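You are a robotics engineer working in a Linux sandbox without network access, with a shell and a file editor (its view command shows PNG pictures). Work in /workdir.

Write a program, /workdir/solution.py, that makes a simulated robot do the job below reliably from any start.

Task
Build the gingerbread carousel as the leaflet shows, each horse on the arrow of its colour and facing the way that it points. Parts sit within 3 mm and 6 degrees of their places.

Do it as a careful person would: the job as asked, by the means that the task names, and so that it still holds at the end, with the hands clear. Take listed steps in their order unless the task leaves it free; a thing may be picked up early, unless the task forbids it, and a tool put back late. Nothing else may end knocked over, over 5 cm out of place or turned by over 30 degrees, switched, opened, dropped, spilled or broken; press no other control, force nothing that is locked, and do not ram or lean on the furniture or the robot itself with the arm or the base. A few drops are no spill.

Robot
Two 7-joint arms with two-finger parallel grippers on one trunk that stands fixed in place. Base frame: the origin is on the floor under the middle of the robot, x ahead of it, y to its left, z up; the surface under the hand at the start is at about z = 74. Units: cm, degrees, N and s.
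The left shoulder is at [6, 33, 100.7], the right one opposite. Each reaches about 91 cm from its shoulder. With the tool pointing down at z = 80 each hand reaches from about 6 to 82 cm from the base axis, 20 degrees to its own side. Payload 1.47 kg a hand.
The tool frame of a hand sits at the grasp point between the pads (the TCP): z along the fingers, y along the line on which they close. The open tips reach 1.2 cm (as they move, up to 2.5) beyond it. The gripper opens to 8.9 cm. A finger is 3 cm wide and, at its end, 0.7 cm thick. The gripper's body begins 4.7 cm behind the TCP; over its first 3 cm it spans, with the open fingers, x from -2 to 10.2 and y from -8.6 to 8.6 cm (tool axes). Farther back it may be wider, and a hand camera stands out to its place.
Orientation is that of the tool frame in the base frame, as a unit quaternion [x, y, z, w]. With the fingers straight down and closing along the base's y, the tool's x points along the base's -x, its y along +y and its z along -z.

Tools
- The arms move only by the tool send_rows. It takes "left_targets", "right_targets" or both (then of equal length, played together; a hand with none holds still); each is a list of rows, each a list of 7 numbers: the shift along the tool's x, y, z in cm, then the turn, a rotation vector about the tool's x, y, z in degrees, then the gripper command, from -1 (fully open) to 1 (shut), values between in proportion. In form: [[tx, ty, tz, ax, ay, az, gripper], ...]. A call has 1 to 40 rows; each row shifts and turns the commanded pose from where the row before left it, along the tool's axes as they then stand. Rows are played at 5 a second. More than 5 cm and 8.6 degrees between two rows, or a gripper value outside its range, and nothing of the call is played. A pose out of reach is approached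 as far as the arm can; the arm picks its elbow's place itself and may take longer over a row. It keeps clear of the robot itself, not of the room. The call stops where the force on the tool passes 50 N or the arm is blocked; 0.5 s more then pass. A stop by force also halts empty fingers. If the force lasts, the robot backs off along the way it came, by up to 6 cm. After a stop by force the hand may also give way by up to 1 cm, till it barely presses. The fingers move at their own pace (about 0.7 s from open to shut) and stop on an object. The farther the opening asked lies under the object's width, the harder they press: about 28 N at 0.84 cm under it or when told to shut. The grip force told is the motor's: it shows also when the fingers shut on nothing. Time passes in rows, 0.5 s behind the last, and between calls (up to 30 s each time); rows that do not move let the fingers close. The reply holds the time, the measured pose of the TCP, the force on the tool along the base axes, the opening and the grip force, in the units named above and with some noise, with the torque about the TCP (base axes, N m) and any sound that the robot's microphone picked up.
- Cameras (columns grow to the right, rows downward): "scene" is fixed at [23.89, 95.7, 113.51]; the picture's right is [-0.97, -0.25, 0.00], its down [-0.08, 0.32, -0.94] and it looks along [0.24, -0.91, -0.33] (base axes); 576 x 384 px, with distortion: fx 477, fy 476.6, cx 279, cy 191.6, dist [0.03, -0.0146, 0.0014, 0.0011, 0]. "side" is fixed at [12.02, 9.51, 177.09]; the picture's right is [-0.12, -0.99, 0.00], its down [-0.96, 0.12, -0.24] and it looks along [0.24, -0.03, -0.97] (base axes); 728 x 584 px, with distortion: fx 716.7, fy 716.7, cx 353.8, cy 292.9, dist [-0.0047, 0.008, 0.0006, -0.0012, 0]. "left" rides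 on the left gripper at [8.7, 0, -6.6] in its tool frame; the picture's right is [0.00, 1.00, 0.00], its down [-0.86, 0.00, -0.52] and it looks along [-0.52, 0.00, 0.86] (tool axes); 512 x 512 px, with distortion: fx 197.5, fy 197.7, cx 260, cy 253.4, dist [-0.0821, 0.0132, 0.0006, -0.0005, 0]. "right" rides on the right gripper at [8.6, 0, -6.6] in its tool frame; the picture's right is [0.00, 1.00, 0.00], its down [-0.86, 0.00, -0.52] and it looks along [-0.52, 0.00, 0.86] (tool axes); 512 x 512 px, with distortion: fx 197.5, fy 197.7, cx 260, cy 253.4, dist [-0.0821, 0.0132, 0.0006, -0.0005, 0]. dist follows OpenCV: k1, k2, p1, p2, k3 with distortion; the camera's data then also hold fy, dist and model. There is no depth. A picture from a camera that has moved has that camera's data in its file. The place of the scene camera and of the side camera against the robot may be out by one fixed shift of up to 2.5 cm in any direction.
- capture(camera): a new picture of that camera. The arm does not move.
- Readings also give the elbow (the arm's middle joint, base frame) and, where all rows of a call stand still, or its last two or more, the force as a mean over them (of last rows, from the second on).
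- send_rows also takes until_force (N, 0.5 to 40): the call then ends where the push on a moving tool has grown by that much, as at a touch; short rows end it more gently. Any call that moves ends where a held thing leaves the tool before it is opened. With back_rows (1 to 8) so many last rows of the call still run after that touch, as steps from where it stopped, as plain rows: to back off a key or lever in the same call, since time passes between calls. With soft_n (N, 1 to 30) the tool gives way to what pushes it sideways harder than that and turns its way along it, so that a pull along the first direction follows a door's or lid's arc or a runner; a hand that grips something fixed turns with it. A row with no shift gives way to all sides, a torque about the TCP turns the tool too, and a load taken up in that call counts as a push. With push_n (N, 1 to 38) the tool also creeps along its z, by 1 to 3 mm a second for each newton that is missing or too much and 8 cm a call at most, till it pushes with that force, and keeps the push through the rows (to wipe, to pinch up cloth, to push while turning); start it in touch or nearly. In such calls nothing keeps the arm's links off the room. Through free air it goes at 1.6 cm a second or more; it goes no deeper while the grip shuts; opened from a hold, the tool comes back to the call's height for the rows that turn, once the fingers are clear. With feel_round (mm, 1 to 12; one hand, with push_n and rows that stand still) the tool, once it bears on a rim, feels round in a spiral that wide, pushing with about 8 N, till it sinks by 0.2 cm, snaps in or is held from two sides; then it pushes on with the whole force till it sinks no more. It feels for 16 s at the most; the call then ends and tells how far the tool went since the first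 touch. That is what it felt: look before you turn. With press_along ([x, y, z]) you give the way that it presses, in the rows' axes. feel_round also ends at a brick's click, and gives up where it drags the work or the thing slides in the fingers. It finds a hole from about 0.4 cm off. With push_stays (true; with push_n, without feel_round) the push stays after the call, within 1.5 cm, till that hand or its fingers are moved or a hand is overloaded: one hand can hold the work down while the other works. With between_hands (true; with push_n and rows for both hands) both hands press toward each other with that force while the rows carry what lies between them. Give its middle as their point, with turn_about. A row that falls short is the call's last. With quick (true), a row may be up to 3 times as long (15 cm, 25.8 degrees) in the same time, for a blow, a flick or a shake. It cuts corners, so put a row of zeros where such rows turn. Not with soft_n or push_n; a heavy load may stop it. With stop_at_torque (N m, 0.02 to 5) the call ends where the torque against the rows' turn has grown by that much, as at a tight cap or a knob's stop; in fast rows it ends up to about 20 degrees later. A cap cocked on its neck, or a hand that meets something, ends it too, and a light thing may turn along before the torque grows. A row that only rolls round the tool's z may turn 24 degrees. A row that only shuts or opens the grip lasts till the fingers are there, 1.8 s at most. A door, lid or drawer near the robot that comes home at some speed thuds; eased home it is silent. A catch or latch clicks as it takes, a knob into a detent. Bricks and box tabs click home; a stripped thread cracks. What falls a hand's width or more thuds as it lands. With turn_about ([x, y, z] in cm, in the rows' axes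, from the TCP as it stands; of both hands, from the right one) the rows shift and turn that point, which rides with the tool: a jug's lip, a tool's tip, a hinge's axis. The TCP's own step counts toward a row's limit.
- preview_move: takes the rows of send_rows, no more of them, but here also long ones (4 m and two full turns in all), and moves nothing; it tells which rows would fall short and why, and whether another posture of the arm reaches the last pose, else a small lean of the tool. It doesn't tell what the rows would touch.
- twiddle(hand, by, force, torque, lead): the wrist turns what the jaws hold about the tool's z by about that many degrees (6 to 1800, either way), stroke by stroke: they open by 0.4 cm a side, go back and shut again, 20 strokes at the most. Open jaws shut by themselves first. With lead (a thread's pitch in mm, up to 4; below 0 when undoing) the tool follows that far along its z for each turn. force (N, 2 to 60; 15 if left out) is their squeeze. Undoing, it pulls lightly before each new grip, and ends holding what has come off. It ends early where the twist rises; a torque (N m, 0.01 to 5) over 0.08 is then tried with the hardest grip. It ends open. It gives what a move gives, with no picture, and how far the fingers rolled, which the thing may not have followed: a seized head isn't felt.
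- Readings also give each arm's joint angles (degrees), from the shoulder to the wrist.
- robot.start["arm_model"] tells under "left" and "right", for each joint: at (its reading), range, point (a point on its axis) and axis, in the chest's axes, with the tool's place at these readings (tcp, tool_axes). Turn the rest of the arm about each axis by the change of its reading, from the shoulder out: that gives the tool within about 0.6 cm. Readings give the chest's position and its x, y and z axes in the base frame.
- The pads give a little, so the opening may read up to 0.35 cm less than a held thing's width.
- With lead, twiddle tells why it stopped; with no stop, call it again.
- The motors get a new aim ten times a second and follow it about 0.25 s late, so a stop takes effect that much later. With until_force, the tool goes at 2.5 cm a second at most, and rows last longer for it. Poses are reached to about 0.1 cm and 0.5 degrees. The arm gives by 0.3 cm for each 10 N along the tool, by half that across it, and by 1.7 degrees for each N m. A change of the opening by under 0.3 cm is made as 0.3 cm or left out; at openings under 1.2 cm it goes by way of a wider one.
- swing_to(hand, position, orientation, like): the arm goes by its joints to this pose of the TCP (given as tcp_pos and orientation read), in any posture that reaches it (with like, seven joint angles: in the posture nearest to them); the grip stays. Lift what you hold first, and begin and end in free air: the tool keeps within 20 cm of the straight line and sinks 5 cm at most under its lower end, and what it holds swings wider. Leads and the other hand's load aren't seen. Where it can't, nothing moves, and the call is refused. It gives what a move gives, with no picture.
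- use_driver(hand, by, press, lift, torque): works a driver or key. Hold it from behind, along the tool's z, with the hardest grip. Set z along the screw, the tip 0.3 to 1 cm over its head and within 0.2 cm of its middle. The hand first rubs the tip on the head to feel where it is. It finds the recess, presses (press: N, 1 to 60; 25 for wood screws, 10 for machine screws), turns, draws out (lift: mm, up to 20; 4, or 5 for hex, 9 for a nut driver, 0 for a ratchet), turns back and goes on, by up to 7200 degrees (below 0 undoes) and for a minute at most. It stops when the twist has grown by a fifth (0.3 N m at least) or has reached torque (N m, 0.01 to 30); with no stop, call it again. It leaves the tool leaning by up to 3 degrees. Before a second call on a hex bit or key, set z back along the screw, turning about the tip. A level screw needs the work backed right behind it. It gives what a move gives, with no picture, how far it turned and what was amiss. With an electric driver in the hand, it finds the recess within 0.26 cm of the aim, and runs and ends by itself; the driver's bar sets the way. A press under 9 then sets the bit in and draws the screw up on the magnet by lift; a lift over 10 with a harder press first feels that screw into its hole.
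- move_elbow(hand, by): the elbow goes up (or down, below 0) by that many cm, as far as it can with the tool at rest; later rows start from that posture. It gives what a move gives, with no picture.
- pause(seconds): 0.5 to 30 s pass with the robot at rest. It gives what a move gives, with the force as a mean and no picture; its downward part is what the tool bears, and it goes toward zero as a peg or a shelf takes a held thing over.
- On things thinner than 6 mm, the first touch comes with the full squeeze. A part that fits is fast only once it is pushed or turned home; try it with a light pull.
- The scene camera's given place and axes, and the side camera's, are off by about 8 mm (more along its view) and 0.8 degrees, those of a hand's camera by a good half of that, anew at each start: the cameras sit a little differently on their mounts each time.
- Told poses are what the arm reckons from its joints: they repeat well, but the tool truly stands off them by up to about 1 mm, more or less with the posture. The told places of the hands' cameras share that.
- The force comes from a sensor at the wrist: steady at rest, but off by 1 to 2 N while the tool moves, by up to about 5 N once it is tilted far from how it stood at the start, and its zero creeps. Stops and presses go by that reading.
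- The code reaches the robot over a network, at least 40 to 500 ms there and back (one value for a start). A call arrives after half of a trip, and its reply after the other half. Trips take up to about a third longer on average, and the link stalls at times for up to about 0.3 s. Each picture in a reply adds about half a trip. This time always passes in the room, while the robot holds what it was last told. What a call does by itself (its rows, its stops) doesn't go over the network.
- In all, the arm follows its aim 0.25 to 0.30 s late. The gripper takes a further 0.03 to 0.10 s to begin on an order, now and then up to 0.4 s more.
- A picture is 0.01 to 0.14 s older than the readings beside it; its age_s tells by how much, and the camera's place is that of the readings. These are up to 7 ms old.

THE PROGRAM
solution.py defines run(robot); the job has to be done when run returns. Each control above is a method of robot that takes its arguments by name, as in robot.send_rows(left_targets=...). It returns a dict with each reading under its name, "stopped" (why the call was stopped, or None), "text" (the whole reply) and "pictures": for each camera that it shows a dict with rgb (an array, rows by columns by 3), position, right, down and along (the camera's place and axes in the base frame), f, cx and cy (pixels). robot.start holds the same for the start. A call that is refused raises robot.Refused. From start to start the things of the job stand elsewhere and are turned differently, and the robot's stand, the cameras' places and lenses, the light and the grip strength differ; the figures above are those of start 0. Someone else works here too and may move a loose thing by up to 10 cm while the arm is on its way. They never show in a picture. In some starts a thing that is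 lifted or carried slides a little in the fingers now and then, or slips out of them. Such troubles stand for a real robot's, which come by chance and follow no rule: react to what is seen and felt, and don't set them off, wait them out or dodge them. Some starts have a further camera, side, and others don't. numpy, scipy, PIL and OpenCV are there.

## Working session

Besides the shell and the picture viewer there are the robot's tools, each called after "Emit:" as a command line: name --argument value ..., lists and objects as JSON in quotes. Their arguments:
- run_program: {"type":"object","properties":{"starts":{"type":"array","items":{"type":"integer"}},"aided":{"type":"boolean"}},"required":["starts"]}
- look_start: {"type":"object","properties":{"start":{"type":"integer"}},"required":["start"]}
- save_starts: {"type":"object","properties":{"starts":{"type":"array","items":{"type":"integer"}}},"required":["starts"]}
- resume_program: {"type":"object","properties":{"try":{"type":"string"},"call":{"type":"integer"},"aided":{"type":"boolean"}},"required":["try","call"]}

Start 0 reads:
t: 0.0
left_tcp_pos: [52.62, 37.25, 105.29]
left_orientation: [-0.001, 1.0, -0.002, -0.001]
left_force: [0.0, 0.0, 0.0]
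left_wrist_torque: [0.0, 0.0, 0.0]
left_opening: 8.88
left_grip_force: 0.1
left_joint angles: [-89.1, -12.5, 76.9, 104.9, 12.5, 78.4, 164.9]
left_elbow: [11.0, 27.81, 129.61]
right_tcp_pos: [44.54, -12.55, 105.43]
right_orientation: [0.0, 1.0, 0.0, 0.0]
right_force: [0.0, 0.0, 0.0]
right_wrist_torque: [0.0, 0.0, 0.0]
right_opening: 8.88
right_grip_force: 0.0
right_joint angles: [45.2, -8.8, -16.0, 111.7, -2.4, 76.8, -150.0]
right_elbow: [7.4, -33.58, 130.4]
chest position: [-0.01, -0.01, 100.7]
chest axes: [[1.0, 0.0, 0.0], [0.0, 1.0, 0.0], [0.0, 0.0, 1.0]]
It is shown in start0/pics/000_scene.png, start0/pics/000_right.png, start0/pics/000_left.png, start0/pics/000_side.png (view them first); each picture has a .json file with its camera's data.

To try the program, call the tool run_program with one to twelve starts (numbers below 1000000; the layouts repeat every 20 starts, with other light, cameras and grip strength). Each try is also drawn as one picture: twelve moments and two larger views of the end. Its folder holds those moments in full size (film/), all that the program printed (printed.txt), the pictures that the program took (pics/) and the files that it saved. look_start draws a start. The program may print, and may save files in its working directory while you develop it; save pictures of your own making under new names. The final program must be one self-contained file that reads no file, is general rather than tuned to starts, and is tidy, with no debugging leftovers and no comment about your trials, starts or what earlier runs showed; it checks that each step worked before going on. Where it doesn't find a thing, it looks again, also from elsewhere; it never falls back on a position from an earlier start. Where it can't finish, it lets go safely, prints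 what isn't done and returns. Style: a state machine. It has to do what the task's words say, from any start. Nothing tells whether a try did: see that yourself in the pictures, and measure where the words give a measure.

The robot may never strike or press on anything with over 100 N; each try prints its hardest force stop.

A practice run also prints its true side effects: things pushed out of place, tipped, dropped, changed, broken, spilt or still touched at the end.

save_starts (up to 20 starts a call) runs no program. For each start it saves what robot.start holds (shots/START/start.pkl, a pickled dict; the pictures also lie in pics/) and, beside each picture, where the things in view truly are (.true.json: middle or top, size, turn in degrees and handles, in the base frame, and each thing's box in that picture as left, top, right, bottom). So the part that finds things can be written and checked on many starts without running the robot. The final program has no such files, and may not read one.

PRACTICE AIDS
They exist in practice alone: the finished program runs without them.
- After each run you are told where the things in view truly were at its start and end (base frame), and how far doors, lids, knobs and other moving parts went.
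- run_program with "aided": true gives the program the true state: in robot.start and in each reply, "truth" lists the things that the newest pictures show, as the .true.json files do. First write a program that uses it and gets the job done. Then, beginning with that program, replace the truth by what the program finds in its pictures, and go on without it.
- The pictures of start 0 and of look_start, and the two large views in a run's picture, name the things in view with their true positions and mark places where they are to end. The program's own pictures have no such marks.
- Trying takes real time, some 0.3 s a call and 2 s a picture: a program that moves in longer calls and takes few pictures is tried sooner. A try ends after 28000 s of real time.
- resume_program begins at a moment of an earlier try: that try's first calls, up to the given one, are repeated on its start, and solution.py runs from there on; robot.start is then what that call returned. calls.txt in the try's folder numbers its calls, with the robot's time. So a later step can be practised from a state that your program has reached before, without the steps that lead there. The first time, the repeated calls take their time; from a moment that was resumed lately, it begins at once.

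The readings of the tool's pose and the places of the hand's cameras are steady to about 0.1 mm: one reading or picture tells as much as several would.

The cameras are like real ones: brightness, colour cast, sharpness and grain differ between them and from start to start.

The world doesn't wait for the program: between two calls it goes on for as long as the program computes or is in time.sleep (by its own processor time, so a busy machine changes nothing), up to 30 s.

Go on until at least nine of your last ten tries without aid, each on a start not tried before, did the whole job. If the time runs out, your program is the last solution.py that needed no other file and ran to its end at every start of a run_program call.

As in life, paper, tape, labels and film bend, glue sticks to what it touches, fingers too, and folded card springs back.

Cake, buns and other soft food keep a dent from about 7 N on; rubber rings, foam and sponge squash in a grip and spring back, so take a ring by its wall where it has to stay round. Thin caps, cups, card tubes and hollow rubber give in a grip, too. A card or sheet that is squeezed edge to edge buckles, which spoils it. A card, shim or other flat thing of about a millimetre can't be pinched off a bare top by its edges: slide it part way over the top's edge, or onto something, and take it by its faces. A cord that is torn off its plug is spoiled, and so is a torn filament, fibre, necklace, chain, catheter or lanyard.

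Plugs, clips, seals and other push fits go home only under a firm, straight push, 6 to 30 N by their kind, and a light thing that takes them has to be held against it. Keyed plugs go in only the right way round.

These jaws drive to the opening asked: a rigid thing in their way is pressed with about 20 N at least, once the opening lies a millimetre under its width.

```bash
cd /workdir; ls -laR . | head -50; cat start0/pics/*.json; nproc; free -g; python -V
```

```text
.:
total 16
drwxr-xr-x  4 agent agent 4096 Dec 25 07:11 .
drwxr-xr-x 22 root  root  4096 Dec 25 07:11 ..
drwxr-xr-x  2 agent agent 4096 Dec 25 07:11 pics
drwxr-xr-x  3 agent agent 4096 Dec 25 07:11 start0

./pics:
total 8
drwxr-xr-x 2 agent agent 4096 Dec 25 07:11 .
drwxr-xr-x 4 agent agent 4096 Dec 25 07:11 ..

./start0:
total 12
drwxr-xr-x 3 agent agent 4096 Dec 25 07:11 .
drwxr-xr-x 4 agent agent 4096 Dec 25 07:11 ..
drwxr-xr-x 2 agent agent 4096 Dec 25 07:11 pics

./start0/pics:
total 1708
drwxr-xr-x 2 agent agent   4096 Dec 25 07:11 .
drwxr-xr-x 3 agent agent   4096 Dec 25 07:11 ..
-rw-r--r-- 1 agent agent    272 Jan  1  1970 000_left.json
-rw-r--r-- 1 agent agent 354879 Jan  1  1970 000_left.png
-rw-r--r-- 1 agent agent    272 Jan  1  1970 000_right.json
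-rw-r--r-- 1 agent agent 351326 Jan  1  1970 000_right.png
-rw-r--r-- 1 agent agent    271 Jan  1  1970 000_scene.json
-rw-r--r-- 1 agent agent 346762 Jan  1  1970 000_scene.png
-rw-r--r-- 1 agent agent    272 Jan  1  1970 000_side.json
-rw-r--r-- 1 agent agent 665824 Jan  1  1970 000_side.png
{"position": [43.94, 37.3, 111.92], "right": [-0.0013, 1.0, -0.0031], "down": [0.8563, 0.0027, 0.5164], "along": [0.5164, -0.002, -0.8563], "f": 197.5, "cx": 260.0, "cy": 253.4, "fy": 197.7, "dist": [-0.0821, 0.0132, 0.0006, -0.0005, 0], "model": "radial", "age_s": 0.042}{"position": [35.9, -12.62, 112.11], "right": [0.0008, 1.0, -0.0002], "down": [0.8559, -0.0006, 0.517], "along": [0.517, -0.0005, -0.8559], "f": 197.5, "cx": 260.0, "cy": 253.4, "fy": 197.7, "dist": [-0.0821, 0.0132, 0.0006, -0.0005, 0], "model": "radial", "age_s": 0.046}{"position": [23.89, 95.7, 113.51], "right": [-0.9673, -0.2535, 0.0], "down": [-0.084, 0.3206, -0.9435], "along": [0.2391, -0.9127, -0.3314], "f": 477.0, "cx": 279.0, "cy": 191.6, "fy": 476.6, "dist": [0.03, -0.0146, 0.0014, 0.0011, 0], "model": "radial", "age_s": 0.079}{"position": [12.02, 9.51, 177.09], "right": [-0.1237, -0.9923, 0.0], "down": [-0.9622, 0.12, -0.2445], "along": [0.2426, -0.0303, -0.9697], "f": 716.7, "cx": 353.8, "cy": 292.9, "fy": 716.7, "dist": [-0.0047, 0.008, 0.0006, -0.0012, 0], "model": "radial", "age_s": 0.074}2
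               total        used        free      shared  buff/cache   available
Mem:               3           0           3           0           0           3
Swap:              0           0           0
Python 3.13.15
```

View /workdir/start0/pics/000_scene.png

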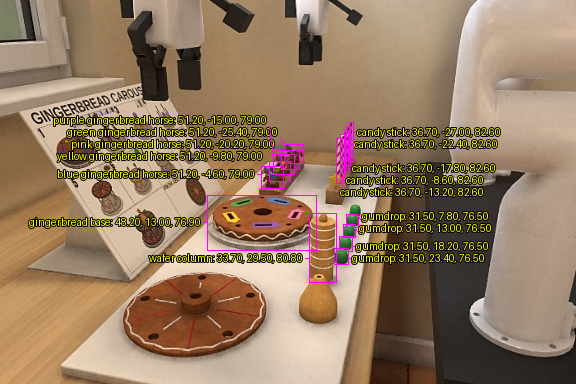

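View /workdir/start0/pics/000_side.png

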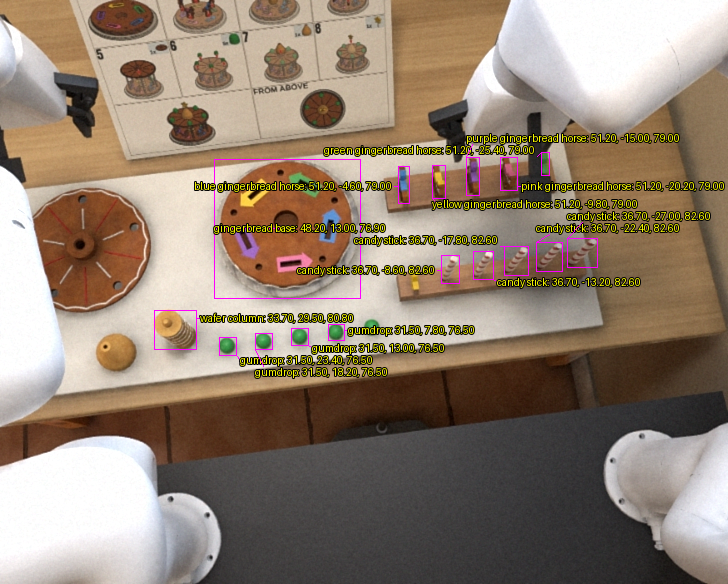

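View /workdir/start0/pics/000_left.png

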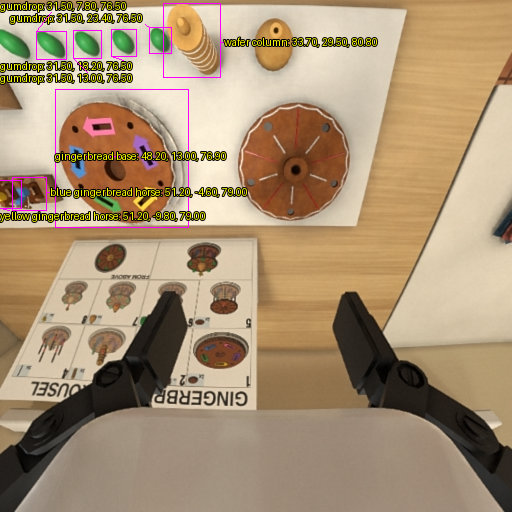

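View /workdir/start0/pics/000_right.png

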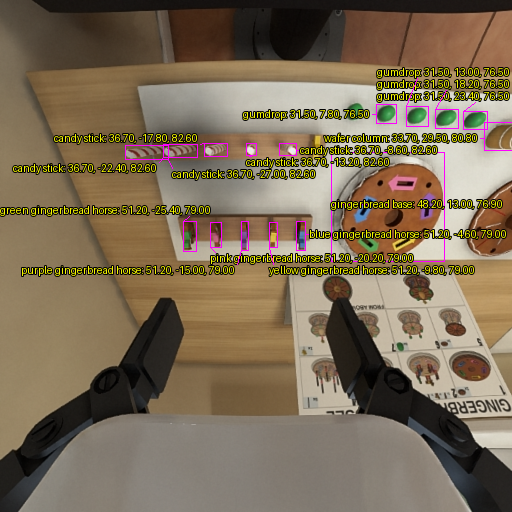

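Emit:
save_starts --starts '[0,1,2,3,4,5,6,7,8,9,10,11,12,13,14,15,16,17,18,19]'

```text
shots/0: start.pkl, pics/000_scene.true.json, pics/000_right.true.json, pics/000_left.true.json, pics/000_side.true.json
shots/1: start.pkl, pics/000_scene.true.json, pics/000_right.true.json, pics/000_left.true.json, pics/000_side.true.json
shots/2: start.pkl, pics/000_scene.true.json, pics/000_right.true.json, pics/000_left.true.json, pics/000_side.true.json
shots/3: start.pkl, pics/000_scene.true.json, pics/000_right.true.json, pics/000_left.true.json, pics/000_side.true.json
shots/4: start.pkl, pics/000_scene.true.json, pics/000_right.true.json, pics/000_left.true.json, pics/000_side.true.json
shots/5: start.pkl, pics/000_scene.true.json, pics/000_right.true.json, pics/000_left.true.json, pics/000_side.true.json
shots/6: start.pkl, pics/000_scene.true.json, pics/000_right.true.json, pics/000_left.true.json, pics/000_side.true.json
shots/7: start.pkl, pics/000_scene.true.json, pics/000_right.true.json, pics/000_left.true.json, pics/000_side.true.json
shots/8: start.pkl, pics/000_scene.true.json, pics/000_right.true.json, pics/000_left.true.json, pics/000_side.true.json
shots/9: start.pkl, pics/000_scene.true.json, pics/000_right.true.json, pics/000_left.true.json, pics/000_side.true.json
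shots/10: start.pkl, pics/000_scene.true.json, pics/000_right.true.json, pics/000_left.true.json, pics/000_side.true.json
shots/11: start.pkl, pics/000_scene.true.json, pics/000_right.true.json, pics/000_left.true.json, pics/000_side.true.json
shots/12: start.pkl, pics/000_scene.true.json, pics/000_right.true.json, pics/000_left.true.json, pics/000_side.true.json
shots/13: start.pkl, pics/000_scene.true.json, pics/000_right.true.json, pics/000_left.true.json, pics/000_side.true.json
shots/14: start.pkl, pics/000_scene.true.json, pics/000_right.true.json, pics/000_left.true.json, pics/000_side.true.json
shots/15: start.pkl, pics/000_scene.true.json, pics/000_right.true.json, pics/000_left.true.json, pics/000_side.true.json
shots/16: start.pkl, pics/000_scene.true.json, pics/000_right.true.json, pics/000_left.true.json, pics/000_side.true.json
shots/17: start.pkl, pics/000_scene.true.json, pics/000_right.true.json, pics/000_left.true.json, pics/000_side.true.json
shots/18: start.pkl, pics/000_scene.true.json, pics/000_right.true.json, pics/000_left.true.json, pics/000_side.true.json
shots/19: start.pkl, pics/000_scene.true.json, pics/000_right.true.json, pics/000_left.true.json, pics/000_side.true.json
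```

```bash
cd /workdir; ls -la shots/0 shots/0/pics; for c in scene side left right; do echo == $c; cat shots/0/pics/000_$c.true.json; echo; done; python -c "
import pickle
d=pickle.load(open('shots/0/start.pkl','rb'))
for k,v in d.items():
    if k=='pictures':
        for c,p in v.items(): print(c,{a:(b if a!='rgb' else b.shape) for a,b in p.items()})
    else: print(k,repr(v))
"
```

```text
shots/0:
total 3448
drwxr-xr-x  3 agent agent    4096 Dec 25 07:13 .
drwxr-xr-x 22 agent agent    4096 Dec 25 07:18 ..
drwxr-xr-x  2 agent agent    4096 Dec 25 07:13 pics
-rw-r--r--  1 agent agent 3517333 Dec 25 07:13 start.pkl

shots/0/pics:
total 1716
drwxr-xr-x 2 agent agent   4096 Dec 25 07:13 .
drwxr-xr-x 3 agent agent   4096 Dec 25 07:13 ..
-rw-r--r-- 1 agent agent    272 Jan  1  1970 000_left.json
-rw-r--r-- 1 agent agent 355533 Jan  1  1970 000_left.png
-rw-r--r-- 1 agent agent   2425 Jan  1  1970 000_left.true.json
-rw-r--r-- 1 agent agent    272 Jan  1  1970 000_right.json
-rw-r--r-- 1 agent agent 334678 Jan  1  1970 000_right.png
-rw-r--r-- 1 agent agent   2677 Jan  1  1970 000_right.true.json
-rw-r--r-- 1 agent agent    271 Jan  1  1970 000_scene.json
-rw-r--r-- 1 agent agent 340874 Jan  1  1970 000_scene.png
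-rw-r--r-- 1 agent agent   2677 Jan  1  1970 000_scene.true.json
-rw-r--r-- 1 agent agent    272 Jan  1  1970 000_side.json
-rw-r--r-- 1 agent agent 677926 Jan  1  1970 000_side.png
-rw-r--r-- 1 agent agent   2677 Jan  1  1970 000_side.true.json
== scene
{"time_s": 0.0, "things": [{"name": "gingerbread base", "centre": [48.2, 13.0, 76.9], "size": [21.6, 21.6, 3.0], "yaw": -90.0, "tilt": 0, "foot_top_z": [75.4, 78.4], "box": [207, 195, 316, 250]}, {"name": "pink gingerbread horse", "centre": [51.2, -20.2, 79.0], "size": [5.0, 0.9, 6.0], "yaw": 180.0, "tilt": 0, "foot_top_z": [76.0, 82.0], "box": [281, 150, 299, 169]}, {"name": "blue gingerbread horse", "centre": [51.2, -4.6, 79.0], "size": [5.0, 0.9, 6.0], "yaw": 0.0, "tilt": 0, "foot_top_z": [76.0, 82.0], "box": [261, 166, 283, 188]}, {"name": "green gingerbread horse", "centre": [51.2, -25.4, 79.0], "size": [5.0, 0.9, 6.0], "yaw": 0.0, "tilt": 0, "foot_top_z": [76.0, 82.0], "box": [284, 144, 303, 163]}, {"name": "yellow gingerbread horse", "centre": [51.2, -9.8, 79.0], "size": [5.0, 0.9, 6.0], "yaw": 180.0, "tilt": 0, "foot_top_z": [76.0, 82.0], "box": [269, 161, 290, 181]}, {"name": "purple gingerbread horse", "centre": [51.2, -15.0, 79.0], "size": [5.0, 0.9, 6.0], "yaw": 0.0, "tilt": 0, "foot_top_z": [76.0, 82.0], "box": [273, 154, 294, 174]}, {"name": "wafer column", "centre": [33.7, 29.5, 80.8], "size": [3.6, 3.6, 10.8], "yaw": -90.0, "tilt": 0, "foot_top_z": [75.4, 86.2], "box": [309, 213, 336, 282]}, {"name": "candy stick", "centre": [36.7, -8.6, 82.6], "size": [1.0, 1.0, 11.6], "yaw": -90.0, "tilt": 0, "foot_top_z": [76.8, 88.4], "box": [336, 138, 342, 183]}, {"name": "gumdrop", "centre": [31.5, 23.4, 76.5], "size": [2.3, 2.3, 2.2], "yaw": -90.0, "tilt": 0, "foot_top_z": [75.4, 77.5], "box": [334, 248, 348, 264]},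 {"name": "candy stick", "centre": [36.7, -13.2, 82.6], "size": [1.0, 1.0, 11.6], "yaw": -90.0, "tilt": 0, "foot_top_z": [76.8, 88.4], "box": [340, 134, 345, 177]}, {"name": "gumdrop", "centre": [31.5, 18.2, 76.5], "size": [2.3, 2.3, 2.2], "yaw": -90.0, "tilt": 0, "foot_top_z": [75.4, 77.5], "box": [339, 236, 352, 251]}, {"name": "candy stick", "centre": [36.7, -17.8, 82.6], "size": [1.0, 1.0, 11.6], "yaw": -90.0, "tilt": 0, "foot_top_z": [76.8, 88.4], "box": [344, 130, 348, 171]}, {"name": "gumdrop", "centre": [31.5, 13.0, 76.5], "size": [2.3, 2.3, 2.2], "yaw": -90.0, "tilt": 0, "foot_top_z": [75.4, 77.5], "box": [343, 224, 355, 237]}, {"name": "candy stick", "centre": [36.7, -22.4, 82.6], "size": [1.0, 1.0, 11.6], "yaw": -90.0, "tilt": 0, "foot_top_z": [76.8, 88.4], "box": [346, 126, 350, 165]}, {"name": "gumdrop", "centre": [31.5, 7.8, 76.5], "size": [2.3, 2.3, 2.2], "yaw": -90.0, "tilt": 0, "foot_top_z": [75.4, 77.5], "box": [346, 214, 358, 227]}, {"name": "candy stick", "centre": [36.7, -27.0, 82.6], "size": [1.0, 1.0, 11.6], "yaw": -90.0, "tilt": 0, "foot_top_z": [76.8, 88.4], "box": [349, 122, 353, 161]}]}
== side
{"time_s": 0.0, "things": [{"name": "gingerbread base", "centre": [48.2, 13.0, 76.9], "size": [21.6, 21.6, 3.0], "yaw": -90.0, "tilt": 0, "foot_top_z": [75.4, 78.4], "box": [214, 159, 360, 298]}, {"name": "pink gingerbread horse", "centre": [51.2, -20.2, 79.0], "size": [5.0, 0.9, 6.0], "yaw": 180.0, "tilt": 0, "foot_top_z": [76.0, 82.0], "box": [500, 157, 517, 190]}, {"name": "blue gingerbread horse", "centre": [51.2, -4.6, 79.0], "size": [5.0, 0.9, 6.0], "yaw": 0.0, "tilt": 0, "foot_top_z": [76.0, 82.0], "box": [398, 166, 409, 203]}, {"name": "green gingerbread horse", "centre": [51.2, -25.4, 79.0], "size": [5.0, 0.9, 6.0], "yaw": 0.0, "tilt": 0, "foot_top_z":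 [76.0, 82.0], "box": [541, 152, 549, 175]}, {"name": "yellow gingerbread horse", "centre": [51.2, -9.8, 79.0], "size": [5.0, 0.9, 6.0], "yaw": 180.0, "tilt": 0, "foot_top_z": [76.0, 82.0], "box": [432, 165, 445, 198]}, {"name": "purple gingerbread horse", "centre": [51.2, -15.0, 79.0], "size": [5.0, 0.9, 6.0], "yaw": 0.0, "tilt": 0, "foot_top_z": [76.0, 82.0], "box": [466, 157, 479, 195]}, {"name": "wafer column", "centre": [33.7, 29.5, 80.8], "size": [3.6, 3.6, 10.8], "yaw": -90.0, "tilt": 0, "foot_top_z": [75.4, 86.2], "box": [154, 310, 196, 349]}, {"name": "candy stick", "centre": [36.7, -8.6, 82.6], "size": [1.0, 1.0, 11.6], "yaw": -90.0, "tilt": 0, "foot_top_z": [76.8, 88.4], "box": [441, 255, 459, 283]}, {"name": "gumdrop", "centre": [31.5, 23.4, 76.5], "size": [2.3, 2.3, 2.2], "yaw": -90.0, "tilt": 0, "foot_top_z": [75.4, 77.5], "box": [219, 337, 236, 355]}, {"name": "candy stick", "centre": [36.7, -13.2, 82.6], "size": [1.0, 1.0, 11.6], "yaw": -90.0, "tilt": 0, "foot_top_z": [76.8, 88.4], "box": [473, 251, 493, 279]}, {"name": "gumdrop", "centre": [31.5, 18.2, 76.5], "size": [2.3, 2.3, 2.2], "yaw": -90.0, "tilt": 0, "foot_top_z": [75.4, 77.5], "box": [255, 333, 272, 349]}, {"name": "candy stick", "centre": [36.7, -17.8, 82.6], "size": [1.0, 1.0, 11.6], "yaw": -90.0, "tilt": 0, "foot_top_z": [76.8, 88.4], "box": [504, 246, 528, 275]}, {"name": "gumdrop", "centre": [31.5, 13.0, 76.5], "size": [2.3, 2.3, 2.2], "yaw": -90.0, "tilt": 0, "foot_top_z": [75.4, 77.5], "box": [291, 328, 308, 345]}, {"name": "candy stick", "centre": [36.7, -22.4, 82.6], "size": [1.0, 1.0, 11.6], "yaw": -90.0, "tilt": 0, "foot_top_z": [76.8, 88.4], "box": [536, 242, 562, 271]}, {"name": "gumdrop", "centre": [31.5, 7.8, 76.5], "size": [2.3, 2.3, 2.2], "yaw": -90.0, "tilt": 0, "foot_top_z": [75.4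, 77.5], "box": [328, 324, 344, 340]}, {"name": "candy stick", "centre": [36.7, -27.0, 82.6], "size": [1.0, 1.0, 11.6], "yaw": -90.0, "tilt": 0, "foot_top_z": [76.8, 88.4], "box": [567, 238, 597, 267]}]}
== left
{"time_s": 0.0, "things": [{"name": "gingerbread base", "centre": [48.2, 13.0, 76.9], "size": [21.6, 21.6, 3.0], "yaw": -90.0, "tilt": 0, "foot_top_z": [75.4, 78.4], "box": [55, 89, 188, 227]}, {"name": "pink gingerbread horse", "centre": [51.2, -20.2, 79.0], "size": [5.0, 0.9, 6.0], "yaw": 180.0, "tilt": 0, "foot_top_z": [76.0, 82.0]}, {"name": "blue gingerbread horse", "centre": [51.2, -4.6, 79.0], "size": [5.0, 0.9, 6.0], "yaw": 0.0, "tilt": 0, "foot_top_z": [76.0, 82.0], "box": [12, 177, 46, 210]}, {"name": "green gingerbread horse", "centre": [51.2, -25.4, 79.0], "size": [5.0, 0.9, 6.0], "yaw": 0.0, "tilt": 0, "foot_top_z": [76.0, 82.0]}, {"name": "yellow gingerbread horse", "centre": [51.2, -9.8, 79.0], "size": [5.0, 0.9, 6.0], "yaw": 180.0, "tilt": 0, "foot_top_z": [76.0, 82.0], "box": [-3, 180, 21, 208]}, {"name": "purple gingerbread horse", "centre": [51.2, -15.0, 79.0], "size": [5.0, 0.9, 6.0], "yaw": 0.0, "tilt": 0, "foot_top_z": [76.0, 82.0]}, {"name": "wafer column", "centre": [33.7, 29.5, 80.8], "size": [3.6, 3.6, 10.8], "yaw": -90.0, "tilt": 0, "foot_top_z": [75.4, 86.2], "box": [163, 3, 220, 77]}, {"name": "candy stick", "centre": [36.7, -8.6, 82.6], "size": [1.0, 1.0, 11.6], "yaw": -90.0, "tilt": 0, "foot_top_z": [76.8, 88.4]}, {"name": "gumdrop", "centre": [31.5, 23.4, 76.5], "size": [2.3, 2.3, 2.2], "yaw": -90.0, "tilt": 0, "foot_top_z": [75.4, 77.5], "box": [149, 27, 171, 53]}, {"name": "candy stick", "centre": [36.7, -13.2, 82.6], "size": [1.0, 1.0, 11.6], "yaw": -90.0, "tilt": 0, "foot_top_z": [76.8, 88.4]}, {"name": "gumdrop", "centre": [31.5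, 18.2, 76.5], "size": [2.3, 2.3, 2.2], "yaw": -90.0, "tilt": 0, "foot_top_z": [75.4, 77.5], "box": [111, 29, 136, 56]}, {"name": "candy stick", "centre": [36.7, -17.8, 82.6], "size": [1.0, 1.0, 11.6], "yaw": -90.0, "tilt": 0, "foot_top_z": [76.8, 88.4]}, {"name": "gumdrop", "centre": [31.5, 13.0, 76.5], "size": [2.3, 2.3, 2.2], "yaw": -90.0, "tilt": 0, "foot_top_z": [75.4, 77.5], "box": [73, 30, 101, 58]}, {"name": "candy stick", "centre": [36.7, -22.4, 82.6], "size": [1.0, 1.0, 11.6], "yaw": -90.0, "tilt": 0, "foot_top_z": [76.8, 88.4]}, {"name": "gumdrop", "centre": [31.5, 7.8, 76.5], "size": [2.3, 2.3, 2.2], "yaw": -90.0, "tilt": 0, "foot_top_z": [75.4, 77.5], "box": [36, 31, 66, 59]}, {"name": "candy stick", "centre": [36.7, -27.0, 82.6], "size": [1.0, 1.0, 11.6], "yaw": -90.0, "tilt": 0, "foot_top_z": [76.8, 88.4]}]}
== right
{"time_s": 0.0, "things": [{"name": "gingerbread base", "centre": [48.2, 13.0, 76.9], "size": [21.6, 21.6, 3.0], "yaw": -90.0, "tilt": 0, "foot_top_z": [75.4, 78.4], "box": [331, 152, 444, 261]}, {"name": "pink gingerbread horse", "centre": [51.2, -20.2, 79.0], "size": [5.0, 0.9, 6.0], "yaw": 180.0, "tilt": 0, "foot_top_z": [76.0, 82.0], "box": [210, 222, 221, 247]}, {"name": "blue gingerbread horse", "centre": [51.2, -4.6, 79.0], "size": [5.0, 0.9, 6.0], "yaw": 0.0, "tilt": 0, "foot_top_z": [76.0, 82.0], "box": [296, 221, 305, 250]}, {"name": "green gingerbread horse", "centre": [51.2, -25.4, 79.0], "size": [5.0, 0.9, 6.0], "yaw": 0.0, "tilt": 0, "foot_top_z": [76.0, 82.0], "box": [183, 221, 196, 251]}, {"name": "yellow gingerbread horse", "centre": [51.2, -9.8, 79.0], "size": [5.0, 0.9, 6.0], "yaw": 180.0, "tilt": 0, "foot_top_z": [76.0, 82.0], "box": [269, 222, 277, 247]}, {"name": "purple gingerbread horse", "centre": [51.2, -15.0, 79.0],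 "size": [5.0, 0.9, 6.0], "yaw": 0.0, "tilt": 0, "foot_top_z": [76.0, 82.0], "box": [241, 221, 248, 250]}, {"name": "wafer column", "centre": [33.7, 29.5, 80.8], "size": [3.6, 3.6, 10.8], "yaw": -90.0, "tilt": 0, "foot_top_z": [75.4, 86.2], "box": [484, 122, 520, 150]}, {"name": "candy stick", "centre": [36.7, -8.6, 82.6], "size": [1.0, 1.0, 11.6], "yaw": -90.0, "tilt": 0, "foot_top_z": [76.8, 88.4], "box": [279, 143, 296, 155]}, {"name": "gumdrop", "centre": [31.5, 23.4, 76.5], "size": [2.3, 2.3, 2.2], "yaw": -90.0, "tilt": 0, "foot_top_z": [75.4, 77.5], "box": [463, 111, 487, 129]}, {"name": "candy stick", "centre": [36.7, -13.2, 82.6], "size": [1.0, 1.0, 11.6], "yaw": -90.0, "tilt": 0, "foot_top_z": [76.8, 88.4], "box": [246, 143, 256, 155]}, {"name": "gumdrop", "centre": [31.5, 18.2, 76.5], "size": [2.3, 2.3, 2.2], "yaw": -90.0, "tilt": 0, "foot_top_z": [75.4, 77.5], "box": [435, 109, 458, 128]}, {"name": "candy stick", "centre": [36.7, -17.8, 82.6], "size": [1.0, 1.0, 11.6], "yaw": -90.0, "tilt": 0, "foot_top_z": [76.8, 88.4], "box": [204, 143, 227, 156]}, {"name": "gumdrop", "centre": [31.5, 13.0, 76.5], "size": [2.3, 2.3, 2.2], "yaw": -90.0, "tilt": 0, "foot_top_z": [75.4, 77.5], "box": [406, 106, 428, 126]}, {"name": "candy stick", "centre": [36.7, -22.4, 82.6], "size": [1.0, 1.0, 11.6], "yaw": -90.0, "tilt": 0, "foot_top_z": [76.8, 88.4], "box": [163, 144, 197, 157]}, {"name": "gumdrop", "centre": [31.5, 7.8, 76.5], "size": [2.3, 2.3, 2.2], "yaw": -90.0, "tilt": 0, "foot_top_z": [75.4, 77.5], "box": [376, 104, 396, 123]}, {"name": "candy stick", "centre": [36.7, -27.0, 82.6], "size": [1.0, 1.0, 11.6], "yaw": -90.0, "tilt": 0, "foot_top_z": [76.8, 88.4], "box": [125, 145, 168, 159]}]}
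stopped None
text 't: 0.0\nleft_tcp_pos: [52.62, 37.25, 105.29]\nleft_orientation: [-0.001, 1.0, -0.002, -0.001]\nleft_force: [0.0, 0.0, 0.0]\nleft_wrist_torque: [0.0, 0.0, 0.0]\nleft_opening: 8.88\nleft_grip_force: 0.1\nleft_joint angles: [-89.1, -12.5, 76.9, 104.9, 12.5, 78.4, 164.9]\nleft_elbow: [11.0, 27.81, 129.61]\nright_tcp_pos: [44.54, -12.55, 105.43]\nright_orientation: [0.0, 1.0, 0.0, 0.0]\nright_force: [0.0, 0.0, 0.0]\nright_wrist_torque: [0.0, 0.0, 0.0]\nright_opening: 8.88\nright_grip_force: 0.0\nright_joint angles: [45.2, -8.8, -16.0, 111.7, -2.4, 76.8, -150.0]\nright_elbow: [7.4, -33.58, 130.4]\nchest position: [-0.01, -0.01, 100.7]\nchest axes: [[1.0, 0.0, 0.0], [0.0, 1.0, 0.0], [0.0, 0.0, 1.0]]'
t 0.0
left_tcp_pos [52.62, 37.25, 105.29]
left_orientation [-0.001, 1.0, -0.002, -0.001]
left_force [0.0, 0.0, 0.0]
left_wrist_torque [0.0, 0.0, 0.0]
left_opening 8.88
left_grip_force 0.1
left_joint angles [-89.1, -12.5, 76.9, 104.9, 12.5, 78.4, 164.9]
left_elbow [11.0, 27.81, 129.61]
right_tcp_pos [44.54, -12.55, 105.43]
right_orientation [0.0, 1.0, 0.0, 0.0]
right_force [0.0, 0.0, 0.0]
right_wrist_torque [0.0, 0.0, 0.0]
right_opening 8.88
right_grip_force 0.0
right_joint angles [45.2, -8.8, -16.0, 111.7, -2.4, 76.8, -150.0]
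right_elbow [7.4, -33.58, 130.4]
chest position [-0.01, -0.01, 100.7]
chest axes [[1.0, 0.0, 0.0], [0.0, 1.0, 0.0], [0.0, 0.0, 1.0]]
scene {'position': array([ 23.89,  95.7 , 113.51]), 'right': array([-0.9673, -0.2535,  0.    ]), 'down': array([-0.084 ,  0.3206, -0.9435]), 'along': array([ 0.2391, -0.9127, -0.3314]), 'f': 477.0, 'cx': 279.0, 'cy': 191.6, 'fy': 476.6, 'dist': array([ 0.03  , -0.0146,  0.0014,  0.0011,  0.    ]), 'model': 'radial', 'age_s': 0.079, 'rgb': (384, 576, 3)}
right {'position': array([ 35.9 , -12.62, 112.11]), 'right': array([ 8.e-04,  1.e+00, -2.e-04]), 'down': array([ 8.559e-01, -6.000e-04,  5.170e-01]), 'along': array([ 5.170e-01, -5.000e-04, -8.559e-01]), 'f': 197.5, 'cx': 260.0, 'cy': 253.4, 'fy': 197.7, 'dist': array([-0.0821,  0.0132,  0.0006, -0.0005,  0.    ]), 'model': 'radial', 'age_s': 0.046, 'rgb': (512, 512, 3)}
left {'position': array([ 43.94,  37.3 , 111.92]), 'right': array([-0.0013,  1.    , -0.0031]), 'down': array([0.8563, 0.0027, 0.5164]), 'along': array([ 0.5164, -0.002 , -0.8563]), 'f': 197.5, 'cx': 260.0, 'cy': 253.4, 'fy': 197.7, 'dist': array([-0.0821,  0.0132,  0.0006, -0.0005,  0.    ]), 'model': 'radial', 'age_s': 0.042, 'rgb': (512, 512, 3)}
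side {'position': array([ 12.02,   9.51, 177.09]), 'right': array([-0.1237, -0.9923,  0.    ]), 'down': array([-0.9622,  0.12  , -0.2445]), 'along': array([ 0.2426, -0.0303, -0.9697]), 'f': 716.7, 'cx': 353.8, 'cy': 292.9, 'fy': 716.7, 'dist': array([-0.0047,  0.008 ,  0.0006, -0.0012,  0.    ]), 'model': 'radial', 'age_s': 0.074, 'rgb': (584, 728, 3)}
arm_model {'left': {'at': [-89.14, -12.47, 76.86, 104.92, 12.53, 78.37, 164.92], 'range': [[-175.0, 175.0], [-116.0, 118.0], [-175.0, 175.0], [-3.0, 181.0], [-175.0, 175.0], [-95.0, 178.0], [-175.0, 175.0]], 'point': [[6.0, 33.0, 0.0], [6.0, 33.0, 0.0], [5.91, 26.68, 28.61], [11.03, 27.76, 28.87], [45.32, 35.33, 29.29], [45.32, 35.33, 29.29], [52.64, 37.29, 19.58]], 'axis': [[0.0, 0.0, -1.0], [-0.9999, 0.015, 0.0], [0.0032, 0.2159, -0.9764], [-0.2131, 0.9541, 0.2102], [-0.9449, -0.256, 0.2039], [-0.2619, 0.9651, -0.0021], [0.0018, 0.0027, 1.0]], 'slides': [False, False, False, False, False, False, False], 'tcp': [52.62, 37.25, 4.6], 'tool_axes': [[-1.0, -0.0017, 0.0018], [-0.0017, 1.0, -0.0027], [-0.0018, -0.0027, -1.0]]}, 'right': {'at': [45.22, -8.75, -15.96, 111.69, -2.42, 76.76, -149.98], 'range': [[-175.0, 175.0], [-116.0, 118.0], [-175.0, 175.0], [-3.0, 181.0], [-175.0, 175.0], [-95.0, 178.0], [-175.0, 175.0]], 'point': [[6.0, -33.0, 0.0], [6.0, -33.0, 0.0], [2.86, -36.16, 28.96], [7.4, -33.64, 29.73], [37.97, -16.37, 29.41], [37.97, -16.37, 29.41], [44.55, -12.57, 19.7]], 'axis': [[0.0, 0.0, 1.0], [-0.7098, 0.7044, 0.0], [-0.1072, -0.108, 0.9884], [-0.491, 0.8702, 0.0418], [0.843, 0.4866, -0.2294], [-0.4998, 0.8661, 0.0007], [-0.0006, 0.0004, -1.0]], 'slides': [False, False, False, False, False, False, False], 'tcp': [44.54, -12.56, 4.72], 'tool_axes': [[-1.0, 0.0005, 0.0006], [0.0005, 1.0, 0.0004], [-0.0006, 0.0004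, -1.0]]}}
```

```bash
cd /workdir; mkdir -p v; cat > util.py <<'E'
import pickle, json, numpy as np, cv2
from PIL import Image
def load(s): return pickle.load(open(f'/workdir/shots/{s}/start.pkl','rb'))
def truth(s):
    return json.load(open(f'/workdir/shots/{s}/pics/000_scene.true.json'))['things']
def save(name,im): Image.fromarray(im).save(f'/workdir/v/{name}.png')
def up(im,k,interp=cv2.INTER_CUBIC): return cv2.resize(im,None,fx=k,fy=k,interpolation=interp)
def grid(ims,nc):
    h=max(i.shape[0] for i in ims); w=max(i.shape[1] for i in ims)
    nr=(len(ims)+nc-1)//nc
    o=np.zeros((nr*h,nc*w,3),np.uint8)
    for k,i in enumerate(ims):
        if i.ndim==2: i=np.dstack([i]*3)
        o[k//nc*h:k//nc*h+i.shape[0],k%nc*w:k%nc*w+i.shape[1]]=i
    return o
E
python -c "
from util import *
ims=[]
for s in range(20):
    d=load(s); 
    im=d['pictures']['scene']['rgb'].copy()
    cv2.putText(im,str(s),(5,30),0,1,(255,255,0),2)
    ims.append(im)
    t=truth(s)
    print(s,list(d['pictures']),d['left_tcp_pos'],d['right_tcp_pos'],d['chest position'])
    for n in ['gingerbread base','wafer column','pink gingerbread horse','candy stick','gumdrop']:
        print('    ',n,[(x['centre'],x['yaw']) for x in t if x['name']==n][:1], end='')
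    print(set(x['name'] for x in t)-{'gingerbread base','wafer column','candy stick','gumdrop'}-{c+' gingerbread horse' for c in 'pink blue green yellow purple'.split()})
save('a',grid(ims[:9],3)); save('b',grid(ims[9:18],3))
d=load(0)
save('c',up(d['pictures']['scene']['rgb'],2.5))
"
```

```text
0 ['scene', 'right', 'left', 'side'] [52.62, 37.25, 105.29] [44.54, -12.55, 105.43] [-0.01, -0.01, 100.7]
     gingerbread base [([48.2, 13.0, 76.9], -90.0)]     wafer column [([33.7, 29.5, 80.8], -90.0)]     pink gingerbread horse [([51.2, -20.2, 79.0], 180.0)]     candy stick [([36.7, -8.6, 82.6], -90.0)]     gumdrop [([31.5, 23.4, 76.5], -90.0)]set()
1 ['scene', 'right', 'left', 'side'] [42.93, 17.12, 104.04] [40.12, -23.14, 105.28] [-0.01, 0.0, 100.7]
     gingerbread base [([48.6, 1.4, 76.9], -90.0)]     wafer column [([33.9, 17.8, 80.8], -90.0)]     pink gingerbread horse [([51.8, -31.8, 79.0], -180.0)]     candy stick [([37.2, -20.3, 82.6], -90.0)]     gumdrop [([31.8, 11.7, 76.5], -90.0)]set()
2 ['scene', 'right', 'left', 'side'] [35.55, 29.59, 110.92] [38.86, -4.81, 105.24] [-0.02, -0.01, 100.7]
     gingerbread base [([48.6, 12.7, 76.9], -90.0)]     wafer column [([34.1, 29.1, 80.8], -90.0)]     pink gingerbread horse [([51.8, -20.5, 79.0], -180.0)]     candy stick [([37.2, -9.0, 82.6], -90.0)]     gumdrop [([31.9, 23.0, 76.5], -90.0)]set()
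3 ['scene', 'right', 'left', 'side'] [45.69, 40.06, 101.27] [38.84, -5.23, 107.27] [0.01, -0.0, 100.7]
     gingerbread base [([43.3, 17.2, 76.9], -91.0)]     wafer column [([29.0, 33.9, 80.8], -91.0)]     pink gingerbread horse [([45.9, -16.0, 79.0], 179.0)]     candy stick [([31.5, -4.3, 82.6], -91.0)]     gumdrop [([26.7, 27.8, 76.5], -91.0)]set()
4 ['scene', 'right', 'left', 'side'] [35.8, 16.0, 110.3] [36.11, -15.13, 108.98] [0.01, 0.02, 100.69]
     gingerbread base [([53.7, 2.9, 76.9], -90.0)]     wafer column [([39.1, 19.3, 80.8], -90.0)]     pink gingerbread horse [([56.9, -30.3, 79.0], -180.0)]     candy stick [([42.3, -18.8, 82.6], -90.0)]     gumdrop [([37.0, 13.2, 76.5], -90.0)]set()
5 ['scene', 'right', 'left', 'side'] [30.46, 64.76, 103.17] [45.44, -8.76, 104.4] [0.01, -0.0, 100.71]
     gingerbread base [([48.5, 10.4, 76.9], -91.0)]     wafer column [([34.1, 27.0, 80.8], -91.0)]     pink gingerbread horse [([51.2, -22.8, 79.0], 179.0)]     candy stick [([36.8, -11.1, 82.6], -91.0)]     gumdrop [([31.8, 21.0, 76.5], -91.0)]set()
6 ['scene', 'right', 'left', 'side'] [40.22, 22.88, 105.42] [37.98, -9.56, 107.13] [-0.0, 0.02, 100.69]
     gingerbread base [([48.5, 7.9, 76.9], -90.0)]     wafer column [([34.0, 24.4, 80.8], -90.0)]     pink gingerbread horse [([51.5, -25.3, 79.0], -180.0)]     candy stick [([37.0, -13.7, 82.6], -90.0)]     gumdrop [([31.8, 18.3, 76.5], -90.0)]set()
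7 ['scene', 'right', 'left', 'side'] [46.49, 26.15, 100.11] [43.62, -15.47, 102.05] [-0.0, 0.0, 100.7]
     gingerbread base [([48.1, 4.8, 76.9], -89.0)]     wafer column [([33.4, 21.0, 80.8], -89.0)]     pink gingerbread horse [([51.7, -28.4, 79.0], -179.0)]     candy stick [([37.0, -17.0, 82.6], -89.0)]     gumdrop [([31.3, 14.9, 76.5], -89.0)]set()
8 ['scene', 'right', 'left', 'side'] [41.27, 20.89, 104.18] [35.2, -17.12, 110.08] [-0.0, 0.01, 100.7]
     gingerbread base [([43.4, 2.8, 76.9], -91.0)]     wafer column [([29.1, 19.4, 80.8], -91.0)]     pink gingerbread horse [([45.9, -30.5, 79.0], 179.0)]     candy stick [([31.6, -18.7, 82.6], -91.0)]     gumdrop [([26.8, 13.4, 76.5], -91.0)]set()
9 ['scene', 'right', 'left', 'side'] [37.04, 12.6, 108.68] [47.94, -25.73, 100.84] [-0.01, 0.02, 100.72]
     gingerbread base [([41.8, 1.8, 76.9], -90.0)]     wafer column [([27.3, 18.2, 80.8], -90.0)]     pink gingerbread horse [([44.9, -31.4, 79.0], -180.0)]     candy stick [([30.4, -19.8, 82.6], -90.0)]     gumdrop [([25.1, 12.1, 76.5], -90.0)]set()
10 ['scene', 'right', 'left', 'side'] [37.08, 12.55, 108.24] [34.86, -17.75, 110.86] [-0.01, -0.01, 100.7]
     gingerbread base [([47.3, 4.0, 76.9], -90.0)]     wafer column [([32.7, 20.4, 80.8], -90.0)]     pink gingerbread horse [([50.6, -29.2, 79.0], -180.0)]     candy stick [([36.0, -17.7, 82.6], -90.0)]     gumdrop [([30.5, 14.3, 76.5], -90.0)]set()
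11 ['scene', 'right', 'left', 'side'] [37.77, 26.76, 108.28] [46.24, -1.79, 109.04] [0.01, -0.01, 100.7]
     gingerbread base [([42.8, 14.6, 76.9], -90.0)]     wafer column [([28.4, 31.2, 80.8], -90.0)]     pink gingerbread horse [([45.6, -18.6, 79.0], 180.0)]     candy stick [([31.2, -6.9, 82.6], -90.0)]     gumdrop [([26.2, 25.1, 76.5], -90.0)]set()
12 ['scene', 'right', 'left', 'side'] [43.15, 25.93, 101.25] [38.07, -9.17, 106.13] [0.0, 0.01, 100.72]
     gingerbread base [([43.4, 7.9, 76.9], -90.0)]     wafer column [([28.9, 24.4, 80.8], -90.0)]     pink gingerbread horse [([46.5, -25.3, 79.0], -180.0)]     candy stick [([32.0, -13.7, 82.6], -90.0)]     gumdrop [([26.7, 18.3, 76.5], -90.0)]set()
13 ['scene', 'right', 'left', 'side'] [38.54, 25.59, 105.39] [45.97, -5.23, 101.45] [0.0, 0.01, 100.7]
     gingerbread base [([43.1, 11.7, 76.9], -90.0)]     wafer column [([28.5, 28.1, 80.8], -90.0)]     pink gingerbread horse [([46.4, -21.5, 79.0], -180.0)]     candy stick [([31.8, -10.0, 82.6], -90.0)]     gumdrop [([26.4, 22.0, 76.5], -90.0)]set()
14 ['scene', 'right', 'left', 'side'] [38.26, 25.95, 110.63] [44.97, -10.94, 103.57] [0.01, 0.0, 100.68]
     gingerbread base [([42.8, 7.7, 76.9], -90.0)]     wafer column [([28.3, 24.3, 80.8], -90.0)]     pink gingerbread horse [([45.6, -25.5, 79.0], 180.0)]     candy stick [([31.2, -13.8, 82.6], -90.0)]     gumdrop [([26.1, 18.2, 76.5], -90.0)]set()
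15 ['scene', 'right', 'left', 'side'] [37.3, 27.41, 110.86] [38.98, -3.73, 106.32] [-0.0, 0.0, 100.69]
     gingerbread base [([43.1, 13.9, 76.9], -89.0)]     wafer column [([28.3, 30.1, 80.8], -89.0)]     pink gingerbread horse [([46.7, -19.2, 79.0], -179.0)]     candy stick [([32.0, -7.9, 82.6], -89.0)]     gumdrop [([26.2, 24.0, 76.5], -89.0)]set()
16 ['scene', 'right', 'left', 'side'] [44.01, 27.07, 100.1] [42.38, -18.65, 105.82] [-0.0, 0.01, 100.69]
     gingerbread base [([42.7, 6.1, 76.9], -89.0)]     wafer column [([28.0, 22.4, 80.8], -89.0)]     pink gingerbread horse [([46.1, -27.1, 79.0], -179.0)]     candy stick [([31.5, -15.6, 82.6], -89.0)]     gumdrop [([25.9, 16.3, 76.5], -89.0)]set()
17 ['scene', 'right', 'left', 'side'] [46.44, 22.39, 100.16] [41.33, -20.92, 103.76] [-0.01, -0.0, 100.71]
     gingerbread base [([43.5, 3.7, 76.9], -90.0)]     wafer column [([28.9, 20.2, 80.8], -90.0)]     pink gingerbread horse [([46.7, -29.4, 79.0], -180.0)]     candy stick [([32.1, -17.9, 82.6], -90.0)]     gumdrop [([26.7, 14.0, 76.5], -90.0)]set()
18 ['scene', 'right', 'left', 'side'] [36.83, 28.03, 108.4] [46.08, -4.63, 101.89] [0.0, -0.0, 100.69]
     gingerbread base [([43.2, 12.4, 76.9], -91.0)]     wafer column [([28.9, 29.0, 80.8], -91.0)]     pink gingerbread horse [([45.9, -20.9, 79.0], 179.0)]     candy stick [([31.5, -9.1, 82.6], -91.0)]     gumdrop [([26.6, 22.9, 76.5], -91.0)]set()
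19 ['scene', 'right', 'left', 'side'] [45.62, 7.79, 100.26] [37.65, -26.92, 109.24] [0.0, 0.01, 100.71]
     gingerbread base [([43.4, -7.1, 76.9], -90.0)]     wafer column [([28.9, 9.5, 80.8], -90.0)]     pink gingerbread horse [([46.3, -40.3, 79.0], 180.0)]     candy stick [([31.8, -28.6, 82.6], -90.0)]     gumdrop [([26.7, 3.4, 76.5], -90.0)]set()
```

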